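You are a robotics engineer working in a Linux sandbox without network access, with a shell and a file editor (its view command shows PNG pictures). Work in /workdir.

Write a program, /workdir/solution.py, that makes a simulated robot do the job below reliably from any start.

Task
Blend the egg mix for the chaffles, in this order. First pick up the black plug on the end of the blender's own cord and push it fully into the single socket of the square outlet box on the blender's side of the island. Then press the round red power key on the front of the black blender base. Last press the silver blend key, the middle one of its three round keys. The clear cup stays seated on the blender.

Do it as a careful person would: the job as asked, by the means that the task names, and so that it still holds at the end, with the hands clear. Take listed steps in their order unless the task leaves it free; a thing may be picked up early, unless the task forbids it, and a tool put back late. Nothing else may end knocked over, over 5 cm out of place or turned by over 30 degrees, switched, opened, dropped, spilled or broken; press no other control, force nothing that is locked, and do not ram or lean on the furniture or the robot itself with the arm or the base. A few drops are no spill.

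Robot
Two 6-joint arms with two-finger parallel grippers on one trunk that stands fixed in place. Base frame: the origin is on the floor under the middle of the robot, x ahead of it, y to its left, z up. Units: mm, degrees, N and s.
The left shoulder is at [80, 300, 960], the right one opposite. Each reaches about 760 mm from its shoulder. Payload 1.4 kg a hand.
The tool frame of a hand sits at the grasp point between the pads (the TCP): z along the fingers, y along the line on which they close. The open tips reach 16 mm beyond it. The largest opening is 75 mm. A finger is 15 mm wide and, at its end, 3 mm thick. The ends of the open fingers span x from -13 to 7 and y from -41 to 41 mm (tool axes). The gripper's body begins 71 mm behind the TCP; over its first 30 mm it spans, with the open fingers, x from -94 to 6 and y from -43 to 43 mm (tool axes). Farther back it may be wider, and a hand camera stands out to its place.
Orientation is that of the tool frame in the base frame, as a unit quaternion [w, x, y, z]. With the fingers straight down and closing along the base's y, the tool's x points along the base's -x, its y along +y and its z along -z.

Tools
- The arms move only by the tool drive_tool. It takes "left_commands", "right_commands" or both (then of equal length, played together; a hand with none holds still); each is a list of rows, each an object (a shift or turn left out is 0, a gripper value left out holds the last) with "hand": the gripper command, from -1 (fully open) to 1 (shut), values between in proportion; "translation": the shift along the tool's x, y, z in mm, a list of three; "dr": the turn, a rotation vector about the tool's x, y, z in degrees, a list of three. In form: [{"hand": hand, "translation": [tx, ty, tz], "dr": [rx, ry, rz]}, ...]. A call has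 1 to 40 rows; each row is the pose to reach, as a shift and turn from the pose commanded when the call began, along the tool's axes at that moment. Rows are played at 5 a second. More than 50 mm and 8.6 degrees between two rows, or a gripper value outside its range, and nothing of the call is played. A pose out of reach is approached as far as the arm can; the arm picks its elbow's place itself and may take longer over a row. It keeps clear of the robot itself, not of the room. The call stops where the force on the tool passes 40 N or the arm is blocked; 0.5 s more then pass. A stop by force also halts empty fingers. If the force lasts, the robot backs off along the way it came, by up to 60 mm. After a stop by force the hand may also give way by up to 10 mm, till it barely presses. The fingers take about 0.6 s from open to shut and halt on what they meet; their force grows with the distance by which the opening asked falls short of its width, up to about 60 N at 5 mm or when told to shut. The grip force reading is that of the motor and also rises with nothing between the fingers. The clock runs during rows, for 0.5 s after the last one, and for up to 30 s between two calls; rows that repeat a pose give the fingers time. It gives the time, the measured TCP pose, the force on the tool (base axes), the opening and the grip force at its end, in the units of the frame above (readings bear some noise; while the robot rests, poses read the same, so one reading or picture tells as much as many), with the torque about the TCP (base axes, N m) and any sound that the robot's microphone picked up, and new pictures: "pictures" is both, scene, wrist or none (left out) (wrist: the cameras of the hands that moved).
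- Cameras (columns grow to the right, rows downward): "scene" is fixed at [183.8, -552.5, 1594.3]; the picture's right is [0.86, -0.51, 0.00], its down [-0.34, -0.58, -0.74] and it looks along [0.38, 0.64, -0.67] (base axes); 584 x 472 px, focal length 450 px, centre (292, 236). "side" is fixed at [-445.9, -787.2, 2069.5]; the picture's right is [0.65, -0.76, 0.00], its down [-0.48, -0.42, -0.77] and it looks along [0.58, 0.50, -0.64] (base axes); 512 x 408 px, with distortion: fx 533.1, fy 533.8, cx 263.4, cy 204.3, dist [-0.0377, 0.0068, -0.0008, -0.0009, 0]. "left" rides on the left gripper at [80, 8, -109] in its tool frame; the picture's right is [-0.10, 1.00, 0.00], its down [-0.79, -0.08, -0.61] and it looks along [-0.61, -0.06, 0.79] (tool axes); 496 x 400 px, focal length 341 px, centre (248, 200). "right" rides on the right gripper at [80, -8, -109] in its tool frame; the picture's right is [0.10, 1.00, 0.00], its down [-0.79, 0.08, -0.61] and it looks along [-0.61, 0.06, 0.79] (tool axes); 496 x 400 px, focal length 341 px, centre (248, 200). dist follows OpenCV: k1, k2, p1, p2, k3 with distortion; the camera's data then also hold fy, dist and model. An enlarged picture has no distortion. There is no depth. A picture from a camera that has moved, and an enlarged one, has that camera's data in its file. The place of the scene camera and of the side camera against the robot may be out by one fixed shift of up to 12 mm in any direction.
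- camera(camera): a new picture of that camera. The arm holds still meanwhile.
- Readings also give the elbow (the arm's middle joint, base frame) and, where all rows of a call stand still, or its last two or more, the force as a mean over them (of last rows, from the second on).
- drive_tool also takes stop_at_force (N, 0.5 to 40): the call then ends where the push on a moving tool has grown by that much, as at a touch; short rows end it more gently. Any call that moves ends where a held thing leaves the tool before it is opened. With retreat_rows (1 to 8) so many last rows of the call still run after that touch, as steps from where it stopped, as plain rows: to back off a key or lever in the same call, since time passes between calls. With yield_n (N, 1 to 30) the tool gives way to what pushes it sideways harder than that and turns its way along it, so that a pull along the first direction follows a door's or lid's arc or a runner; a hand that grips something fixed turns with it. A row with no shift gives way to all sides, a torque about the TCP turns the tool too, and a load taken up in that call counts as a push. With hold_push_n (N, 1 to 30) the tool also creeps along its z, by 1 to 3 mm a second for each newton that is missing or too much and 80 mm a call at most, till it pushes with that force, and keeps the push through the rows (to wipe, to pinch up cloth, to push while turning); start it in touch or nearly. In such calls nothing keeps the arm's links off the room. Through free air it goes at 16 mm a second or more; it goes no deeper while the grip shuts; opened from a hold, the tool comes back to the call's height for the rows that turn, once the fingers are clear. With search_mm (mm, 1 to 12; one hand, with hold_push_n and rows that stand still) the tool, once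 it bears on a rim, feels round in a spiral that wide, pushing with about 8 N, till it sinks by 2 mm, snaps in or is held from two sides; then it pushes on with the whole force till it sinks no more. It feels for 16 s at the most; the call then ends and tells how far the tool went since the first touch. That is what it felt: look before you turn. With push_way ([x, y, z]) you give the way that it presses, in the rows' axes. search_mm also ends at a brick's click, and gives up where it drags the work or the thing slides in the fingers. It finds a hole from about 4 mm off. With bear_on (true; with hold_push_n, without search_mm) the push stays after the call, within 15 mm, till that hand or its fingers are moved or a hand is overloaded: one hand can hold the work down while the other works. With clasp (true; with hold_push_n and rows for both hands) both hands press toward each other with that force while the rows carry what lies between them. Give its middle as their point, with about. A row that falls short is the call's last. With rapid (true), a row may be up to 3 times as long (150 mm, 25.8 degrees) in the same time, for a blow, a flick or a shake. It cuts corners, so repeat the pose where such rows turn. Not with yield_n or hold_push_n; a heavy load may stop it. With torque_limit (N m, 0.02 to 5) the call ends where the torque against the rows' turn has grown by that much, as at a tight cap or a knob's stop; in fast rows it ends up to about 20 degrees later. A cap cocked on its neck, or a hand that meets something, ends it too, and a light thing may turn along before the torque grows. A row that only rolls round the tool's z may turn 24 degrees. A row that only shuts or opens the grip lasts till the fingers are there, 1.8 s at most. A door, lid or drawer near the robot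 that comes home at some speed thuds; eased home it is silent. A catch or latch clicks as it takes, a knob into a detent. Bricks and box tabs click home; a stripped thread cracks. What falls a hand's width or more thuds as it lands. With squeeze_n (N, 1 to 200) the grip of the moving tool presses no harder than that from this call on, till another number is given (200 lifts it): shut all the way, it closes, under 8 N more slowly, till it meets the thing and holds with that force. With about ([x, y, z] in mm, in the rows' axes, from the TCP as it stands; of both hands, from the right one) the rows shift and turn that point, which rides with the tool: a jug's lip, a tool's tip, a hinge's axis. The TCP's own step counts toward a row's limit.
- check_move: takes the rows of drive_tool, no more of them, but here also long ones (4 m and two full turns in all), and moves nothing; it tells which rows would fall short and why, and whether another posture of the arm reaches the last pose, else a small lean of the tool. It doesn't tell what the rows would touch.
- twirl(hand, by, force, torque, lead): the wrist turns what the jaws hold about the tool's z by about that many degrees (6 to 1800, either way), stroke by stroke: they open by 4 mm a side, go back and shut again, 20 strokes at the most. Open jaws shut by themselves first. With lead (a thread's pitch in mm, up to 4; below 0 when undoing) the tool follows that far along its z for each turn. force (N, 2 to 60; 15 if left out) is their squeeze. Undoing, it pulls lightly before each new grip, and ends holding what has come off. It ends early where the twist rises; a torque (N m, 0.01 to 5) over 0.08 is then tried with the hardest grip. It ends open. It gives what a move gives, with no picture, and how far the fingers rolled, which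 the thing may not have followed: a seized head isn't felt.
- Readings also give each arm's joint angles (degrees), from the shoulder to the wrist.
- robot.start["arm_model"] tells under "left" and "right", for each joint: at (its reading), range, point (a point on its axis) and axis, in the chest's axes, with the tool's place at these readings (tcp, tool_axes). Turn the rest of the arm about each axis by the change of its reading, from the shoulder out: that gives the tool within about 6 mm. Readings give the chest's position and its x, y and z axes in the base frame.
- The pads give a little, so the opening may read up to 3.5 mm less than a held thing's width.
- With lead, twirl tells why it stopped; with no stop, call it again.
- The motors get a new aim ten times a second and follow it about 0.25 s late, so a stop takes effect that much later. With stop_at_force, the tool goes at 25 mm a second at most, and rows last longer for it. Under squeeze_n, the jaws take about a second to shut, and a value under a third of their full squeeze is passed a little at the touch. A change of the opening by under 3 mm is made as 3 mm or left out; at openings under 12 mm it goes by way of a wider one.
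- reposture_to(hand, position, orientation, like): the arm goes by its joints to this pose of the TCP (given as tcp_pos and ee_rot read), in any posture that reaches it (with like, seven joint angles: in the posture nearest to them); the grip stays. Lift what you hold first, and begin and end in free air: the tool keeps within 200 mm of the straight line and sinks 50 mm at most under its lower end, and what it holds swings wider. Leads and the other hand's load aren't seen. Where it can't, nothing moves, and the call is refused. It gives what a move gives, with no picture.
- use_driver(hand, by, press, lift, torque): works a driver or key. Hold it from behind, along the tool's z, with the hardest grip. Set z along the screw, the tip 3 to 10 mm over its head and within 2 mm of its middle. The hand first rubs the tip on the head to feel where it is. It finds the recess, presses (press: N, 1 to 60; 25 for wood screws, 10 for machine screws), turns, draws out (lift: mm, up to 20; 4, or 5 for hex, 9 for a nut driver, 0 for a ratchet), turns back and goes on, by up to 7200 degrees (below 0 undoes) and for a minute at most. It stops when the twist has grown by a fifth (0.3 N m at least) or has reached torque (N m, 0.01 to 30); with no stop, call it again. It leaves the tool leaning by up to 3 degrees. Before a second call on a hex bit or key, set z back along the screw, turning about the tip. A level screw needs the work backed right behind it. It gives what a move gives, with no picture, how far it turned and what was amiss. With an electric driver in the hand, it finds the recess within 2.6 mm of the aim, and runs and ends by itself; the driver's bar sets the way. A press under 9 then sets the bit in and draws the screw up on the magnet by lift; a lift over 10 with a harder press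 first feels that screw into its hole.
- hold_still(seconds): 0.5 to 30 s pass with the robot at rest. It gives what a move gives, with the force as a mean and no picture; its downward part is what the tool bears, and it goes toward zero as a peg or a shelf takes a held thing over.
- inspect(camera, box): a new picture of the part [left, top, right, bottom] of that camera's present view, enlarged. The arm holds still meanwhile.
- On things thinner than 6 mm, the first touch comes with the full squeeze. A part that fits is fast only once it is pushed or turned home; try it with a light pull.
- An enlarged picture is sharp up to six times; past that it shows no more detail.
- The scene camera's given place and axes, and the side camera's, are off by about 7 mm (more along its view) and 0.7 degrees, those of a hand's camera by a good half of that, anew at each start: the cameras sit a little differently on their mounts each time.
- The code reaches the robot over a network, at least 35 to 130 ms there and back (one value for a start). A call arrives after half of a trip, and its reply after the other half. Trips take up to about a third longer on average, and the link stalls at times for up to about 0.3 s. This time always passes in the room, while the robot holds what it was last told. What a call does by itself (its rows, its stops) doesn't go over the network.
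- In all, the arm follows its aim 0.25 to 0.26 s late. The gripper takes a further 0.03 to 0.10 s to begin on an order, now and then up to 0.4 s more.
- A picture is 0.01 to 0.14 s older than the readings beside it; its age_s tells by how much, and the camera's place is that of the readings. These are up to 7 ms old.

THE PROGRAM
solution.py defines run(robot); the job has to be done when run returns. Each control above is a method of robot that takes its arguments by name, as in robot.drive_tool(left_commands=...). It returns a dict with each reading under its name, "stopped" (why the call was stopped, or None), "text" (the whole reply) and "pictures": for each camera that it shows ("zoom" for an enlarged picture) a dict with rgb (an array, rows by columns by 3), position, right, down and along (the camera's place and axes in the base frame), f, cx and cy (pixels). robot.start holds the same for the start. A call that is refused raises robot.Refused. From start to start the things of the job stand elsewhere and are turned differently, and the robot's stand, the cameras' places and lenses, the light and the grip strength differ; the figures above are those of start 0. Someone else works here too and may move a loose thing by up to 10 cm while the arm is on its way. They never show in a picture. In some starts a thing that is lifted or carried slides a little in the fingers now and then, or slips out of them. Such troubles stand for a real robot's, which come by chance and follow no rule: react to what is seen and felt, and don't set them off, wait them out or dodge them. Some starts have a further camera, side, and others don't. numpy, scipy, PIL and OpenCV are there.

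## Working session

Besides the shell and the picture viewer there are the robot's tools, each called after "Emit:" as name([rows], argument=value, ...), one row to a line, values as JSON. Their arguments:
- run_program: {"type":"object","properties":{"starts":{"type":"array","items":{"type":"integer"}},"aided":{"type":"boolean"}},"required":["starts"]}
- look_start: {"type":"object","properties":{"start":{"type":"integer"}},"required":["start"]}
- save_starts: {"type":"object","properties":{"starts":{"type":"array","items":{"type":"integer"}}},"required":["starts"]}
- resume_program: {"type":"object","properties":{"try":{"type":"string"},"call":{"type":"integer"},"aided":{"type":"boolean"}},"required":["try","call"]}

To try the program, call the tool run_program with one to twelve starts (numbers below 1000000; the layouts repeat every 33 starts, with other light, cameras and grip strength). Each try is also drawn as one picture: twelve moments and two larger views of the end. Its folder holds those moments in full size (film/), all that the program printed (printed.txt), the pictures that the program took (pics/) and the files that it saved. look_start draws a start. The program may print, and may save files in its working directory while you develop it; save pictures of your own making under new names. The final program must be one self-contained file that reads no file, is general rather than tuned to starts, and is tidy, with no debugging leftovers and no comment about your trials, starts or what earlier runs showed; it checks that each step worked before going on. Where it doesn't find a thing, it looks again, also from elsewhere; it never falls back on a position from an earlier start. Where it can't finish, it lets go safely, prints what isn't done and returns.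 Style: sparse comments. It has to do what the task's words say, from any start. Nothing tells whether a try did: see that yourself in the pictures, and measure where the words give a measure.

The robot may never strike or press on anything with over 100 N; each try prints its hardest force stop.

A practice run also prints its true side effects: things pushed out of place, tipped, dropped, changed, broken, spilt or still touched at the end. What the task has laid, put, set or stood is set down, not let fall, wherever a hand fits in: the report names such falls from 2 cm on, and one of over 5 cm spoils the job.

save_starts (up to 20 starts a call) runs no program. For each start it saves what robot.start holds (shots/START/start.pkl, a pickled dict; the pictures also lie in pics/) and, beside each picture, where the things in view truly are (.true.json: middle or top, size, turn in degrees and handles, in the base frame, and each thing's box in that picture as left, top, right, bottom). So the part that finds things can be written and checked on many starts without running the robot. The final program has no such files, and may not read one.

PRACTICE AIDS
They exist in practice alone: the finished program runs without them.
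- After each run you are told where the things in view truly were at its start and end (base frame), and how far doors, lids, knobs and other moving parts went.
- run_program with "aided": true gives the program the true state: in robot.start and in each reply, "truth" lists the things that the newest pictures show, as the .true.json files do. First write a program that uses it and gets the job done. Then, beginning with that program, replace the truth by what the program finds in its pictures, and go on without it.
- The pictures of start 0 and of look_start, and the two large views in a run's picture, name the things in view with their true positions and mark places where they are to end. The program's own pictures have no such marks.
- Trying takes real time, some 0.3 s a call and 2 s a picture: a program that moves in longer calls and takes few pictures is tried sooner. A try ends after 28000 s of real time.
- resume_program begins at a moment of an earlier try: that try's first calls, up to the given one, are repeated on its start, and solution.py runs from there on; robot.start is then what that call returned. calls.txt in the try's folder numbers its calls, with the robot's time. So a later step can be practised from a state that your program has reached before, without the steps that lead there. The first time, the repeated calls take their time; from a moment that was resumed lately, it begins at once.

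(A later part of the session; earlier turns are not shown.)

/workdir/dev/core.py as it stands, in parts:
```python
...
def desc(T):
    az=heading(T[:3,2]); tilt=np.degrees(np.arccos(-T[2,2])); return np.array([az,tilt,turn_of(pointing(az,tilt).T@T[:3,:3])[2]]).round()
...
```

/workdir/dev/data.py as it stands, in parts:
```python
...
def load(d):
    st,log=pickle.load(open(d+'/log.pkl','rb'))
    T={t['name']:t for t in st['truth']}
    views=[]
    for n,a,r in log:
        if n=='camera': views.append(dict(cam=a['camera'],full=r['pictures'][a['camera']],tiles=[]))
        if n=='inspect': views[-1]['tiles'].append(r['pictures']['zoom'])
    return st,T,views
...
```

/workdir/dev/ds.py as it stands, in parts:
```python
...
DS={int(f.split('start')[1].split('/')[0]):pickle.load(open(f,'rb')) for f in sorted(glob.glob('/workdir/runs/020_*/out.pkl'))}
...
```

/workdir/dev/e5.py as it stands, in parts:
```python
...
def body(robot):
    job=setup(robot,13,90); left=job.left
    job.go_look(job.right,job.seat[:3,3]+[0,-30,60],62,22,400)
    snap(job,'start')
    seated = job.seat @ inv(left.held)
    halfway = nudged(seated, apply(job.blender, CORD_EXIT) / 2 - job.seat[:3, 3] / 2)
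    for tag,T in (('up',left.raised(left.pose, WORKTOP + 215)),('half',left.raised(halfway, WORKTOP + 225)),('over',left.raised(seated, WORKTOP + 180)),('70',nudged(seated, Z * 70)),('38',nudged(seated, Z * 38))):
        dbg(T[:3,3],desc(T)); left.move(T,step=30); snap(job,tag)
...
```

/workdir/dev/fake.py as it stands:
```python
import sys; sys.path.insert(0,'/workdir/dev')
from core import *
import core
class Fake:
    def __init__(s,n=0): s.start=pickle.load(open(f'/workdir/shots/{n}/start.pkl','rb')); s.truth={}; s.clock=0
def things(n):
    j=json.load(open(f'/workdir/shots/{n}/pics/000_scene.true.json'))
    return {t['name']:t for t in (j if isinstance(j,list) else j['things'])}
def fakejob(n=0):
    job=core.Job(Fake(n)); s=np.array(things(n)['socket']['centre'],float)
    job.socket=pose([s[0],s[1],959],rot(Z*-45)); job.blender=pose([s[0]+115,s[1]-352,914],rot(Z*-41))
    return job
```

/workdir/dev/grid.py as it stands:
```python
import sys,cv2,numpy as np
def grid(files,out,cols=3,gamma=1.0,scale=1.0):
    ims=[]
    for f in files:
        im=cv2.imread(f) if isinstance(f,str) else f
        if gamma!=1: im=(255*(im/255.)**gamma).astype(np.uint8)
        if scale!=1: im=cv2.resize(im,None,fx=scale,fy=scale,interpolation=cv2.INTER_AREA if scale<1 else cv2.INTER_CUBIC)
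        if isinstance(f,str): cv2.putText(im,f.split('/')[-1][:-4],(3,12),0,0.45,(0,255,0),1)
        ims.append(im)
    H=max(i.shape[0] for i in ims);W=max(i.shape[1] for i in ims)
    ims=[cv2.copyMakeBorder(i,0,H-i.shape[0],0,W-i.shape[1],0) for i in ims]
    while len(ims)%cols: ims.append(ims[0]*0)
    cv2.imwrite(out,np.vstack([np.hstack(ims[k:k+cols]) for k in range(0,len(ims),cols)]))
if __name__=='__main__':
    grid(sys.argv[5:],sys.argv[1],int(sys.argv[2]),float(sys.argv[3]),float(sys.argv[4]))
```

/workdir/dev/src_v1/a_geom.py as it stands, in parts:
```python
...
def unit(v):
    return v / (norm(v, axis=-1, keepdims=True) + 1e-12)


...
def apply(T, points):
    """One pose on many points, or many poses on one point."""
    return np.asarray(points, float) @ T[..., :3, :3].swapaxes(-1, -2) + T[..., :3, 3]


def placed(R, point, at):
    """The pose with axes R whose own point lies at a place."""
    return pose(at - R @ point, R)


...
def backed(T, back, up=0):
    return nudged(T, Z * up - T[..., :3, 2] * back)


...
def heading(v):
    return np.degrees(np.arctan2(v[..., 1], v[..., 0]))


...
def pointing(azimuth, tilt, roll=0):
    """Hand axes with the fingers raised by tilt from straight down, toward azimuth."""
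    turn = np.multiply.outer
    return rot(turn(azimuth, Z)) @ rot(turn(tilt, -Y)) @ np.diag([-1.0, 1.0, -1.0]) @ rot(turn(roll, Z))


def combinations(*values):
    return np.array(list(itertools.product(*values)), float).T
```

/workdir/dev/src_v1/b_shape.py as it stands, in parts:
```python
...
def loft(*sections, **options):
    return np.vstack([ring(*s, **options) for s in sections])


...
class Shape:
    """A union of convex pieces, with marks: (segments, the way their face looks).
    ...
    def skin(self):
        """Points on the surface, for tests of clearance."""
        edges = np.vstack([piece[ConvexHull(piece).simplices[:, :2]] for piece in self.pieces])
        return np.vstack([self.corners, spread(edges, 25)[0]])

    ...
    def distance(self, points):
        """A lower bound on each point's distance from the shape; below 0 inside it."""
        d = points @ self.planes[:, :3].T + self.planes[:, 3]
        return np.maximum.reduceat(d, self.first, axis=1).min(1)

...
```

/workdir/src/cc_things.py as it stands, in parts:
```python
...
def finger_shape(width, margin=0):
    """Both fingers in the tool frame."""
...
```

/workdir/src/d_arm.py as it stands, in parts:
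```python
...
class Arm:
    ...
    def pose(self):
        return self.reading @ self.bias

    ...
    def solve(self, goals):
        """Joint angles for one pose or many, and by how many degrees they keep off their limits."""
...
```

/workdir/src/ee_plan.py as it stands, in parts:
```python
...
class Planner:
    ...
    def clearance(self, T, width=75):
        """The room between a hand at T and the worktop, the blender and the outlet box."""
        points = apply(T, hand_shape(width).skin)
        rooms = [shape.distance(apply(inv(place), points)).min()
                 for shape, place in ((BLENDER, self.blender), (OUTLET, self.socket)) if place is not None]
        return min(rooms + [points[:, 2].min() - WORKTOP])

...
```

```bash
cd /workdir; cat src/a_geom.py; sed -n 1,275p src/c_view.py
```

```text
"""Plug the blender in, then press its power key and its blend key."""
import functools
import itertools

import cv2
import numpy as np
from numpy.lib.stride_tricks import sliding_window_view
from numpy.linalg import inv, norm
from scipy.spatial import ConvexHull
from scipy.spatial.transform import Rotation

X, Y, Z = np.eye(3)


# ---------------------------------------------------------------- geometry

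def unit(v):
    return v / (norm(v, axis=-1, keepdims=True) + 1e-12)


def rot(degrees):
    degrees = np.array(degrees, float)
    return Rotation.from_rotvec(degrees.reshape(-1, 3), degrees=True).as_matrix().reshape(degrees.shape + (3,))


def turn_of(R):
    return Rotation.from_matrix(R[..., :3, :3].reshape(-1, 3, 3)).as_rotvec(degrees=True).reshape(R.shape[:-2] + (3,))


def pose(at=(0, 0, 0), R=np.eye(3)):
    T = np.zeros(np.broadcast_shapes(np.shape(at)[:-1], R.shape[:-2]) + (4, 4))
    T[..., :3, :3], T[..., :3, 3], T[..., 3, 3] = R, at, 1
    return T


def apply(T, points):
    """One pose on many points, or many poses on one point."""
    return np.asarray(points, float) @ T[..., :3, :3].swapaxes(-1, -2) + T[..., :3, 3]


def placed(R, point, at):
    """The pose with axes R whose own point lies at a place."""
    return pose(at - R @ point, R)


def nudged(T, shift=(0, 0, 0), turn=(0, 0, 0)):
    return pose(T[..., :3, 3] + shift, rot(turn) @ T[..., :3, :3])


def backed(T, back, up=0):
    return nudged(T, Z * up - T[..., :3, 2] * back)


def offset(A, B):
    """Shift (mm) and turn (degrees) that take pose A to pose B, in base axes."""
    return np.concatenate([(B - A)[..., :3, 3], turn_of(B @ inv(A))], -1)


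def gap(A, B):
    d = offset(A, B)
    return norm(d[:3]), norm(d[3:])


def heading(v):
    return np.degrees(np.arctan2(v[..., 1], v[..., 0]))


def level(azimuth):
    return rot(Z * azimuth) @ X


def pointing(azimuth, tilt, roll=0):
    """Hand axes with the fingers raised by tilt from straight down, toward azimuth."""
    turn = np.multiply.outer
    return rot(turn(azimuth, Z)) @ rot(turn(tilt, -Y)) @ np.diag([-1.0, 1.0, -1.0]) @ rot(turn(roll, Z))


def combinations(*values):
    return np.array(list(itertools.product(*values)), float).T


# ---------------------------------------------------------------- pictures

def frame_of(picture):
    axes = np.stack([picture[k] for k in ('right', 'down', 'along')], 1)
    return pose(picture['position'], Rotation.from_matrix(axes).as_matrix())


class View:
    """A picture and its camera. hiders: (shape, pose) pairs that stand in the way."""

    def __init__(self, picture, frame=None, hiders=()):
        self.rgb = picture['rgb']
        self.size = np.array(self.rgb.shape[1::-1])
        self.f = float(picture['f'])
        self.centre = np.array([picture['cx'], picture['cy']]) - 0.5
        self.frame = frame_of(picture) if frame is None else frame
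        self.hiders = list(hiders)
        self.tone = cv2.GaussianBlur(np.sqrt(self.rgb / np.float32(255) + 0.01), (0, 0), 0.6)
        fine = self.tone - cv2.GaussianBlur(self.tone, (0, 0), 2)
        self.rough = np.sqrt(sum((cv2.Sobel(fine, -1, *d) / 8) ** 2 for d in ((1, 0), (0, 1))).mean(2))
        # The level of noise and texture that an edge has to stand out from.
        self.grain = cv2.medianBlur(np.clip(self.rough * 8000, 4, 255).astype(np.uint8), 31) / np.float32(8000)
        r, _, b = np.moveaxis(cv2.blur(self.tone, (5, 5)), 2, 0)
        smooth = 1 / (1 + (cv2.blur(self.rough, (5, 5)) / (2 * np.percentile(self.grain, 10))) ** 2)
        self.plain = smooth - np.clip((r - b) / (r + b) * 10 - 1.5, 0, 1)
        self.maps = {}

    @property
    def eye(self):
        return self.frame[:3, 3]

    def shift(self, T):
        self.frame = T @ self.frame
        self.hiders = [(shape, T @ place) for shape, place in self.hiders]

    def project(self, points):
        seen = apply(inv(self.frame), points)
        return seen[..., :2] / np.maximum(seen[..., 2:], 1) * self.f + self.centre

    def ray(self, pixel):
        flat = (np.asarray(pixel, float) - self.centre) / self.f
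        return unit(np.concatenate([flat, np.ones_like(flat[..., :1])], -1) @ self.frame[:3, :3].T)

    def on_level(self, pixel, z):
        ray = self.ray(pixel)
        return self.eye + ray * (z - self.eye[2]) / np.minimum(ray[..., 2:], -1e-3)

    def shows(self, points, margin=4):
        pixels = self.project(points)
        seen = ((pixels > margin) & (pixels < self.size - margin)).all(1)
        for shape, place in self.hiders:
            back = inv(place)
            seen &= shape.depth(apply(back, self.eye), apply(back, points)) < 0
        return seen

    def profiles(self, pixels, normals, reach, shape):
        """Strength (0 to 1) of a sharp edge at each pixel's distance along the normals."""
        across = np.arange(-reach - 5, reach + 6)[None, None, :, None]
        along = np.arange(-3, 4)[None, :, None, None]
        n = normals[:, None, None]
        grid = (pixels[:, None, None] + across * n + along * n[..., ::-1] * [1, -1]).astype(np.float32)
        grid = grid.reshape(len(pixels), -1, 2)
        line = cv2.remap(self.tone, grid, None, cv2.INTER_LINEAR, borderMode=cv2.BORDER_REPLICATE)
        line = line.reshape(len(pixels), 7, -1, 3).mean(1)
        slope = (line[:, 2:] - line[:, :-2]) / 2
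        sharp = slope[:, 4:-4] - (slope[:, 1:-7] + slope[:, 7:-1]) / 2
        sharp = np.where(sharp * slope[:, 4:-4] > 0, np.minimum(abs(sharp), abs(slope[:, 4:-4])), 0)
        power = (sharp ** 2).mean(2)
        if shape.light:
            power *= slope[:, 4:-4].sum(2) < 0
        around = cv2.dilate(power, np.ones((1, 5), np.uint8))
        u, v = pixels.round().astype(int).T
        return power / (around + (1.5 * self.grain[v, u, None]) ** 2 + shape.contrast ** 2)

    def evidence(self, cell, contrast):
        """Coarse maps of edges, one for each of 8 directions, and a last one of smooth grey."""
        if (cell, contrast) not in self.maps:
            size = tuple(int(n) for n in self.size // cell)
            pool = np.ones((2 * cell + 1,) * 2, np.uint8)
            floor = (2 * self.grain) ** 2 + contrast ** 2
            v, u = np.mgrid[-8:9, -8:9].astype(np.float32)
            maps = []
            for angle in np.arange(8) * np.pi / 8:
                n, t = u * np.cos(angle) + v * np.sin(angle), v * np.cos(angle) - u * np.sin(angle)
                narrow, wide = (n * np.exp(-0.5 * ((n / s) ** 2 + (t / 2.5) ** 2)) for s in (0.7, 2.2))
                kernel = narrow / (narrow * n).sum() - wide / (wide * n).sum()
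                power = (cv2.filter2D(self.tone, -1, kernel.astype(np.float32)) ** 2).mean(2)
                maps.append(cv2.dilate(power / (power + floor), pool))
            usual = cv2.blur(np.mean(maps, 0), (9 * cell,) * 2)
            maps = [m - 0.5 * usual for m in maps]
            maps.append(self.plain)
            maps = [m[cell // 2::cell, cell // 2::cell][:size[1], :size[0]] for m in maps]
            self.maps[cell, contrast] = np.clip(np.array(maps) * 100, -100, 100).astype(np.int8)
        return self.maps[cell, contrast]


def edge_terms(view, shape, T, reach):
    """Edge profiles along the shape's outline, and how a change of pose moves each point."""
    points, normals = shape.outline(apply(inv(T), view.eye))
    points, normals = apply(T, points), normals @ T[:3, :3].T
    seen = view.shows(points)
    share = seen.mean()
    points, normals = points[seen], normals[seen]
    if len(points) < 12:
        return None
    pixels = view.project(points)
    tangent = view.project(points + 0.1 * np.cross(normals, unit(points - view.eye))) - pixels
    flat = unit(tangent[:, ::-1] * [1, -1])
    scale = ((view.project(points + 0.1 * normals) - pixels) * flat).sum(1) * 10
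    flat, scale = flat * np.sign(scale)[:, None], abs(scale)
    lever = np.cross(points - T[:3, 3], normals) * np.pi / 180
    return view.profiles(pixels, flat, reach, shape), np.c_[normals, lever] * scale[:, None], share


def support(view, shape, T):
    """Mean edge strength on the visible outline, and the share of it that is visible."""
    terms = edge_terms(view, shape, T, 1)
    return (0.0, 0.0) if terms is None else (terms[0].max(1).mean(), terms[2])


def fit(views, shape, T, trust=(20, 10), slack=None, start=None, blur=(2, 1.2, 0.7, 0.4, 0.2)):
    """Fit a shape's pose to the edges in several views.

    trust: how far (mm, degrees) the pose may lie from T; slack: the same for what each
    view sees, from the common pose. Returns the common pose and each view's own.
    """
    def weight(sigma):
        sigma = np.asarray(sigma, float)
        return np.diag(1 / (np.repeat(sigma, 3) if len(sigma) == 2 else sigma) ** 2)

    prior, count = T, len(views)
    own = [S.copy() for S in start or [T] * count]
    slack = [weight(s) for s in slack or [(0.02, 0.02)] * count]
    for width in blur:
        terms = []
        for view, S in zip(views, own):
            sigma = max(0.8, width * view.f / norm(S[:3, 3] - view.eye))
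            reach = int(2.5 * sigma + 2)
            terms.append((edge_terms(view, shape, S, reach), sigma, np.arange(-reach, reach + 1)))
        step = np.zeros((count + 1, 6))
        for _ in range(5):
            A, b = np.zeros((count + 1, 6, count + 1, 6)), np.zeros((count + 1, 6))
            A[0, :, 0] += weight(trust)
            b[0] += weight(trust) @ offset(T, prior)
            for i, (found, sigma, s) in enumerate(terms, 1):
                W, apart = slack[i - 1], offset(T, own[i - 1])
                A[0, :, 0] += W
                A[i, :, i] += W
                A[0, :, i] -= W
                A[i, :, 0] -= W
                b[0] += W @ apart
                b[i] -= W @ apart
                if found is not None:
                    strength, J, _ = found
                    near = strength ** 2 * np.exp(-0.5 * ((s - (J @ step[i])[:, None]) / sigma) ** 2)
                    mass = near.sum(1) + 1e-9
                    w = mass / (mass + 0.25) / (sigma ** 2 + 1)
                    A[i, :, i] += J.T @ (J * w[:, None])
                    b[i] += J.T @ (w * (near @ s) / mass)
            step = np.linalg.solve(A.reshape(b.size, -1), b.ravel()).reshape(-1, 6)
        T, *own = [nudged(S, d[:3], d[3:]) for S, d in zip([T] + own, step)]
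    return T, own


def scan(view, shape, poses, span, grain=1.0):
    """Slide each pose across the picture by up to span mm; gives scores and the best places."""
    poses = np.array(poses)
    middles = poses[:, :3, :3] @ shape.middle + poses[:, :3, 3]
    scale = view.f / max(60, np.median((middles - view.eye) @ view.frame[:3, 2]))
    cell = max(1, round(grain * scale))
    half = int(np.ceil(span * scale / cell))
    side = 2 * half + 1
    maps = np.pad(view.evidence(cell, shape.contrast), ((0, 0), (side, side), (side, side)))
    windows = sliding_window_view(maps, (side, side), axis=(1, 2))
    towards = np.einsum('nji,nj->ni', poses[:, :3, :3], unit(middles - view.eye))
    edge, normal, fill = (np.array(part) @ poses[:, :3, :3].transpose(0, 2, 1)
                          for part in zip(*map(shape.sketch, towards)))
    points = np.concatenate([edge, fill], 1) + poses[:, None, :3, 3]
    pixels = view.project(points)
    count = edge.shape[1]
    tangent = np.cross(normal, unit(points[:, :count] - view.eye))
    du, dv = np.moveaxis(view.project(points[:, :count] + tangent) - pixels[:, :count], 2, 0)
    kind = np.full(points.shape[:2], 8)
    kind[:, :count] = np.round(np.arctan2(du, -dv) * 8 / np.pi).astype(int) % 8
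    corner = np.clip((pixels + 0.5) // cell + side - half, 0, np.array(windows.shape[2:0:-1]) - 1).astype(int)
    scores, places = [], []
    for i in range(0, len(poses), 50):
        total = windows[kind[i:i + 50], corner[i:i + 50, :, 1], corner[i:i + 50, :, 0]]
        total = total.sum(1, dtype=np.int16).reshape(len(total), -1)
        scores.append(total.max(1) / (100 * kind.shape[1]))
        places.append(total.argmax(1))
    slide = (np.stack(np.divmod(np.concatenate(places), side)[::-1], 1) - half) * cell
    reach = norm(middles - view.eye, axis=1, keepdims=True)
    poses[:, :3, 3] += view.eye + view.ray(view.project(middles) + slide) * reach - middles
    return np.concatenate(scores), poses


def quality(view, shape, T):
    """Edge support, marked down where much of the outline is out of sight."""
    strength, share = support(view, shape, T)
    return strength * min(1, 0.4 + share)


def likeness(view, shape, T):
    """Like quality, but the inside has to be smooth and grey too."""
    inner = apply(T, shape.sketch(T[:3, :3].T @ unit(apply(T, shape.middle) - view.eye))[2])
    inner = inner[view.shows(inner)]
    if len(inner) < 4:
        return 0.0
    u, v = view.project(inner).round().astype(int).T
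    return quality(view, shape, T) - 0.5 * max(0, 0.6 - view.plain[v, u].mean())


def locate(view, shape, poses, span, trust=(10, 4), tries=6, judge=quality):
    """The best fit near any of the poses, as (score, pose)."""
    scores, places = scan(view, shape, poses, span)
    found = [(0.0, poses[0])]
    for i in np.argsort(-scores)[:tries]:
        T = fit([view], shape, places[i], trust)[0]
        if gap(places[i], T)[1] < 3 * trust[1]:
            found.append((judge(view, shape, T), T))
    return max(found, key=lambda f: f[0])


def around(view, T, depths=(0,), turns=()):
    """A pose, moved along the line of sight and turned about each axis."""
    ray = unit(T[:3, 3] - view.eye)
    turns = [np.zeros(3)] + [axis * t for t in turns for axis in (X, Y, Z, -X, -Y, -Z)]
    return [nudged(T, ray * d, turn) for d in depths for turn in turns]


def blobs(strength, levels, smallest):
    """Outlines of the patches above each level."""
    for threshold in levels:
        mask = cv2.morphologyEx((strength > threshold).astype(np.uint8), cv2.MORPH_OPEN, np.ones((3, 3)))
        for contour in cv2.findContours(mask, cv2.RETR_EXTERNAL, cv2.CHAIN_APPROX_NONE)[0]:
            if cv2.contourArea(contour) > smallest:
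                yield contour[:, 0].astype(np.float32)


def distinct(ranked, apart, count):
    """The best of (score, pose) pairs that lie apart from one another."""
    kept = []
    for score, T in sorted(ranked, key=lambda r: -r[0]):
        if all(norm(T[:3, 3] - K[:3, 3]) > apart for _, K in kept):
            kept.append((score, T))
            if len(kept) == count:
                break
    return kept


def white_squares(view):
    """Poses of what may be the socket's plate."""
    found = []
    for contour in blobs(view.rgb.min(2), range(60, 250, 15), 150):
        flat = view.on_level(contour, WORKTOP + PLATE_HEIGHT)[:, :2].astype(np.float32)
        middle, (a, b), angle = cv2.minAreaRect(flat)
        filled = cv2.contourArea(flat) / (a * b + 1)
        if 62 < min(a, b) and max(a, b) < 135 and filled > 0.7:
            score = filled - abs(np.log(a / 90)) - abs(np.log(b / 90))
            found.append((score, pose([*middle, WORKTOP + PLATE_HEIGHT], rot(Z * angle))))
    return [T for _, T in distinct(found, 40, 3)]


def red_discs(view):
    """Places of what may be the power key."""
    r, g, b = np.moveaxis(cv2.blur(view.rgb.astype(np.float32), (3, 3)), 2, 0)
    found = []
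    for contour in blobs((r - 1.8 * g + 0.8 * b) / (r + 30), (0.14, 0.18, 0.22, 0.27, 0.33), 40):
        middle, (a, b), _ = cv2.fitEllipse(contour)
        filled = cv2.contourArea(contour) / (np.pi / 4 * a * b + 1)
        place = view.eye + view.ray(middle) * view.f * 21 / (max(a, b) + 1)
        if 0.9 < filled < 1.1 and min(a, b) > 0.5 * max(a, b) and abs(place[2] - WORKTOP - KEY_HEIGHT) < 70:
            found.append((min(a, b) / max(a, b) - 5 * abs(1 - filled), pose(place)))
    return [T[:3, 3] for _, T in distinct(found, 60, 3)]
```

```bash
cd /workdir/dev; cat ds.py; cat > t20.py <<'EOF'
from ds import *
TR=pickle.load(open('/tmp/tr.pkl','rb'))
job=fakejob(0)
def hs(width):
    wrist = loft((-90, 34, 34, 34), (-210, 38, 38, 38), at=(-44, 0), steps=3)
    camera = apply(pose([84, 0, -116], rot(Y * -37.6)), loft((-14, 14, 21, 0), (14, 14, 21, 0), steps=1))
    bar = loft((-122, 48, 13, 0), (-108, 48, 13, 0), at=(36, 0), steps=1)
    palm = loft((-70, 49, 50, 0), (-100, 49, 50, 0), at=(-43, 0), steps=1)
    return Shape(finger_shape(width).pieces + [palm, wrist, camera, bar])
H={w:hs(w) for w in (30,38,48)}
for n in map(int,sys.argv[1:]):
    e=DS[n]; job.socket,job.blender=e['socket'],e['blender']
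    own,cord,ev=TR[n]; turn=HALF_TURN if cord[4,0]<0 else np.eye(4); sure=np.argmax(np.cumsum(ev-.27))+1
    plug=own[1]@turn; job.cord=apply(turn,cord[:sure]); plug[2,3]+=WORKTOP-apply(plug,PLUG.corners)[:,2].min()
    print('==',n,n%33,'hook',heading(plug[:3,0]).round(),'axis',plug[:3,2],sure,apply(inv(job.blender),plug[:3,3])); print(job.cord[::3].round().astype(int).tolist())
    spine=np.vstack([[Z*36,Z*42,Z*48],job.cord]); W=apply(plug,spine); body=apply(plug,PLUG.skin[::40])
    for arm,azs in ((job.left,range(-90,41,10)),(job.right,range(0,111,10))):
      for k in (1,4,6,8,10,13):
        t=unit(W[k+1]-W[k-1]); az,tilt=combinations(azs,range(30,71,8)); z=pointing(az,tilt)[:,:,2]; res=[]
        az,tilt,roll=combinations(azs,range(30,71,8),range(-105,106,15)); R=pointing(az,tilt,roll); skew=np.degrees(np.arcsin(abs(R[:,:,1]@t)))
        g=skew<9; hands=placed(R[g],PAD,W[k]); sp=np.minimum(arm.solve(hands)[1],arm.solve(backed(hands,75,20))[1])
        for T,s in zip(hands[sp>4],sp[sp>4]):
            pts=apply(inv(T),np.vstack([W[2:],body[apply(inv(plug),body)[:,2]<30]]))+np.outer(range(0,61,15),Z)[:,None]
            free=H[30].distance(pts.reshape(-1,3)).min()
            if free<4: continue
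            room=min(job.clearance(backed(T,*w),40) for w in ((0,0),(38,0),(75,20)))
            sight=norm(np.cross(plug[:3,2],unit(apply(T,arm.mount[:3,3])-apply(plug,WAIST))))
            if room>2: res.append((min(free,12)+10*min(sight,.7),*desc(T),free,room,s,sight))
        res.sort(key=lambda r:-r[0])
        print(arm.side,'s',k*6+36,len(res),*[np.array(r[1:]).round(1) for r in res[:2]])
EOF
python t20.py 48 50 46 53 33
```

```text
import sys; sys.path.insert(0,'/workdir/dev')
from fake import *
from grid import grid
import glob,time
DS={int(f.split('start')[1].split('/')[0]):pickle.load(open(f,'rb')) for f in sorted(glob.glob('/workdir/runs/020_*/out.pkl'))}
def up(v,items=(),pts=None,k=.55,label=''):
    im=draw(v,list(items))
    if pts is not None:
        for u in v.project(pts): cv2.circle(im,tuple(u.round().astype(int)),2,(0,255,255),-1)
    im=cv2.resize(im[::-1,::-1],None,fx=k,fy=k,interpolation=cv2.INTER_AREA)
    cv2.putText(im,label,(2,14),0,.5,(0,255,255),1); return im
calib left 0.94 [-1.6  1.4 -2.6  0.   0.1 -0. ]
calib right 0.96 [-0.4  0.6 -3.6  0.   0.1 -0. ]
== 48 15 hook -146.0 axis [-0.5  0.8  0.4] 30 [-195.2   -2.3    9.6]
[[0, -1, 54], [6, -2, 70], [20, 7, 74], [26, 17, 62], [19, 21, 46], [6, 21, 34], [-10, 16, 27], [-24, 8, 19], [-40, 1, 14], [-56, -5, 11]]
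left s 42 45 [ 10.   46.  -90.    7.5   7.    5.1   1. ] [ -10.    46.  -105.     6.8    7.1   11.9    0.9]
left s 60 89 [ -30.    62.  -105.    13.2    4.6   26.9    0.7] [ -20.    62.  -105.    13.8    4.6   19.8    0.8]
left s 72 126 [ -20.    62.  -105.    12.8    8.7   20.2    0.8] [ -10.    54.  -105.    13.1   16.6   13.5    0.8]
left s 84 159 [ -20.    54.  -105.    12.1   23.2   21.2    0.8] [ -20.    62.  -105.    12.1   15.4   19.8    0.8]
left s 96 91 [ -10.    70.  -105.    12.8    8.9   12.3    0.9] [   0.    70.  -105.    13.3    8.9    5.5    0.9]
left s 114 89 [ -10.    70.  -105.    12.1   10.2   11.4    0.9] [   0.    70.  -105.    13.9   10.2    4.7    1. ]
right s 42 2 [ 30.   54.  -75.    4.3   5.    4.2   1. ] [ 60.   54.  -60.    4.2   5.6  20.8   0.9]
right s 60 35 [ 30.   54.  -90.   12.5  12.4  10.4   1. ] [ 50.   54.  -75.   12.4  11.6  26.2   1. ]
right s 72 55 [ 30.   54.  -90.   14.   16.5  12.3   1. ] [ 30.   62.  -90.   12.2  15.7  36.3   1. ]
right s 84 104 [  20.    62.  -105.    13.    15.4   30.3    1. ] [ 20.   62.  -90.   12.9  22.3  25.    1. ]
right s 96 77 [  10.    62.  -105.    14.5   20.4   11.4    0.9] [  10.    70.  -105.    13.6    8.9   32.     1. ]
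right s 114 68 [  10.    62.  -105.    13.8   21.7   21.1    1. ] [  10.    70.  -105.    13.9   10.2   31.3    1. ]
== 50 17 hook -132.0 axis [-0.7  0.6  0.4] 30 [-181.    51.     8.9]
[[1, 1, 54], [12, 5, 67], [28, 9, 73], [42, 18, 69], [45, 26, 54], [33, 25, 41], [21, 21, 28], [7, 14, 19], [-7, 7, 10], [-22, 0, 11]]
left s 42 35 [-10.   62.  -90.   12.7   2.4  28.9   0.8] [  0.   62.  -90.   11.8   2.4  21.4   0.9]
left s 60 116 [-10.   54.  -75.   13.5  10.9  44.4   0.8] [-10.   62.  -90.   13.7  10.8  29.3   0.8]
left s 72 130 [-10.   46.  -75.   12.5  17.9  44.3   0.8] [-10.   54.  -90.   12.8  17.3  29.2   0.8]
left s 84 136 [ -20.    70.  -105.    14.     2.2   18.3    0.7] [-10.   54.  -90.   12.6  21.5  28.7   0.8]
left s 96 126 [ -10.    62.  -105.    12.5   18.3   12.8    0.8] [ -10.    70.  -105.    13.1    6.8   12.8    0.8]
left s 114 68 [ -10.    70.  -105.    12.5   12.    11.8    0.8] [   0.    70.  -105.    13.4   12.     5.5    0.9]
right s 42 2 [20.  62.  90.   6.7  2.4 16.6  0.4] [10.  62.  90.   4.5  2.4  8.3  0.2]
right s 60 15 [ 40.   62.  -75.   11.6  10.    7.9   1. ] [ 50.   62.  -75.   11.   10.   18.4   1. ]
right s 72 48 [ 30.   62.  -90.   12.5  16.5  10.5   1. ] [ 40.   62.  -75.   12.2  15.7  19.8   1. ]
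right s 84 55 [  20.    70.  -105.    14.2    2.2   24.7    0.9] [ 30.   62.  -90.   13.2  20.7  23.1   1. ]
right s 96 78 [  10.    70.  -105.    14.     6.8    9.7    0.9] [ 20.   62.  -90.   12.6  25.3   9.    1. ]
right s 114 46 [  10.    70.  -105.    14.7   12.    25.     0.9] [  20.    62.  -105.    13.2   23.6   27.9    1. ]
== 46 13 hook 150.0 axis [-0. -0.  1.] 29 [-162.7   22.3   19.1]
[[0, 0, 54], [6, 0, 71], [20, -4, 80], [36, -11, 78], [47, -18, 66], [53, -25, 51], [56, -32, 34], [61, -38, 18], [66, -44, 2], [69, -54, -13]]
left s 42 8 [-50.   62.   -0.   10.2  28.6  34.6   1. ] [-50.   70.    0.    8.2   6.4  43.    1. ]
left s 60 14 [-50.   70.   15.   12.7  22.6  43.9   1. ] [-40.   54.   15.   11.8  63.5  20.1   0.9]
left s 72 38 [-50.   62.   15.   12.3  34.7  35.8   1. ] [-50.   70.   15.   13.3  33.2  43.7   1. ]
left s 84 85 [-50.   54.   15.   12.5  41.8   7.8   0.9] [-50.   62.   15.   13.3  37.5  38.5   1. ]
left s 96 62 [-50.   54.   15.   13.4  45.2  18.2   0.9] [-50.   62.   15.   13.9  37.5  42.3   1. ]
left s 114 36 [-60.   62.    0.   13.3  27.   29.6   1. ] [-60.   70.    0.   13.3  24.8  29.    1. ]
right s 42 4 [50.  70.   0.   8.3  6.4 10.   1. ] [40.  70.   0.   7.   6.4 21.3  1. ]
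right s 60 2 [ 50.   70.  -15.    5.4  22.6  10.9   1. ] [ 40.   70.  -15.    4.6  22.6  19.2   1. ]
right s 72 3 [ 50.   70.  -45.    8.4   4.6  26.5   0.9] [ 40.   70.  -45.    7.4  28.4  27.9   0.9]
right s 84 9 [ 20.   62.  105.   10.8  28.8   6.1   0.8] [ 30.   62.  105.   10.7  14.8  13.1   0.7]
right s 96 22 [10.  62.  75.  10.5 63.8 10.8  0.9] [ 0.  70.  75.  10.1 76.7 24.2  0.9]
right s 114 6 [30.  70.  60.  10.7 41.9 33.3  1. ] [20.  70.  60.  10.4 57.5 34.2  1. ]
== 53 20 hook -172.0 axis [-0.   0.1  1. ] 30 [-186.    16.9   19.1]
[[1, -1, 54], [6, -2, 71], [20, -8, 80], [33, -17, 73], [40, -26, 59], [44, -32, 43], [43, -37, 26], [42, -41, 8], [41, -46, -9], [42, -56, -24]]
left s 42 14 [-20.   46.    0.   10.8  51.5  39.6   0.9] [-20.   54.    0.    9.8  51.3  57.8   1. ]
left s 60 22 [-20.   46.    0.   13.   69.2  35.    0.9] [-20.   54.    0.   13.   68.9  55.    0.9]
left s 72 46 [-20.   46.    0.   13.4  78.   32.6   0.9] [-20.   54.    0.   13.4  79.4  52.9   0.9]
left s 84 93 [-20.   46.    0.   13.2  81.9  31.9   0.9] [-20.   54.    0.   13.2  83.3  51.8   0.9]
left s 96 54 [-20.   54.   15.   12.5  83.3  52.7   0.9] [-20.   62.   15.   13.1  62.8  70.1   0.9]
left s 114 56 [-80.   70.  -30.   12.2  26.9  11.6   1. ] [-60.   46.  -15.   13.4  61.2  11.5   0.9]
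right s 42 5 [70.  70.   0.   9.8  6.2 36.8  1. ] [60.  70.  -0.   8.6  6.2 48.3  1. ]
right s 60 1 [ 70.   70.  -15.    5.1   9.   37.7   1. ]
right s 72 5 [ 40.   46.  105.    8.5  22.2  21.1   0.6] [ 30.   46.  105.    6.8  31.6  12.3   0.6]
right s 84 60 [ 0.  54.  45.  11.2 76.3  5.5  0.9] [ 0.  62.  30.  10.2 67.2 29.7  0.9]
right s 96 28 [ 0.  62.  30.  12.8 67.6 33.   1. ] [ 0.  70.  30.  11.6 45.6 38.1  1. ]
right s 114 31 [10.  54.  30.  12.9 68.  26.7  0.9] [10.  62.  30.  12.8 56.1 46.9  1. ]
== 33 0 hook 169.0 axis [-0. -0.  1.] 30 [-175.1   16.    19.1]
[[0, 0, 54], [7, 0, 70], [21, -5, 78], [34, -16, 74], [43, -25, 61], [47, -31, 45], [50, -36, 27], [52, -39, 10], [55, -45, -7], [61, -56, -19]]
left s 42 12 [-40.   46.   -0.    8.6  51.7  38.2   0.9] [-40.   62.   -0.    8.6  28.6  68.3   1. ]
left s 60 25 [-30.   46.   15.   12.4  65.7  36.    0.9] [-30.   54.   15.   13.   65.4  55.7   0.9]
left s 72 54 [-30.   54.   15.   13.3  75.7  53.6   0.9] [-20.   46.   30.   12.6  72.6  32.9   0.9]
left s 84 97 [-40.   70.   15.   12.4  39.6  66.3   1. ] [-30.   46.   15.   12.7  82.7  33.3   0.9]
left s 96 58 [-40.   46.   15.   12.5  83.9  33.    0.9] [-40.   54.   15.   13.1  83.6  51.6   0.9]
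left s 114 48 [-70.   54.  -15.   12.9  47.1  23.3   1. ] [-70.   62.  -15.   13.   39.2  32.8   1. ]
right s 42 6 [70.  70.   0.   8.3  4.8 33.   1. ] [60.  70.  -0.   7.1  6.4 44.5  1. ]
right s 60 1 [ 70.   70.  -15.    5.1   2.9  33.6   1. ]
right s 72 36 [10.  38.  75.   9.7 34.2 10.1  0.7] [20.  38.  75.   9.4 28.7 14.6  0.7]
right s 84 74 [ 0.  46.  60.  13.  65.7 22.8  0.8] [20.  38.  75.  13.5 38.6 13.4  0.7]
right s 96 73 [10.  46.  60.  12.6 69.6 30.7  0.8] [30.  38.  75.  12.7 44.5 13.   0.7]
right s 114 37 [10.  46.  45.  12.5 69.7 28.7  0.9] [10.  54.  45.  11.9 68.6 48.6  0.9]
```

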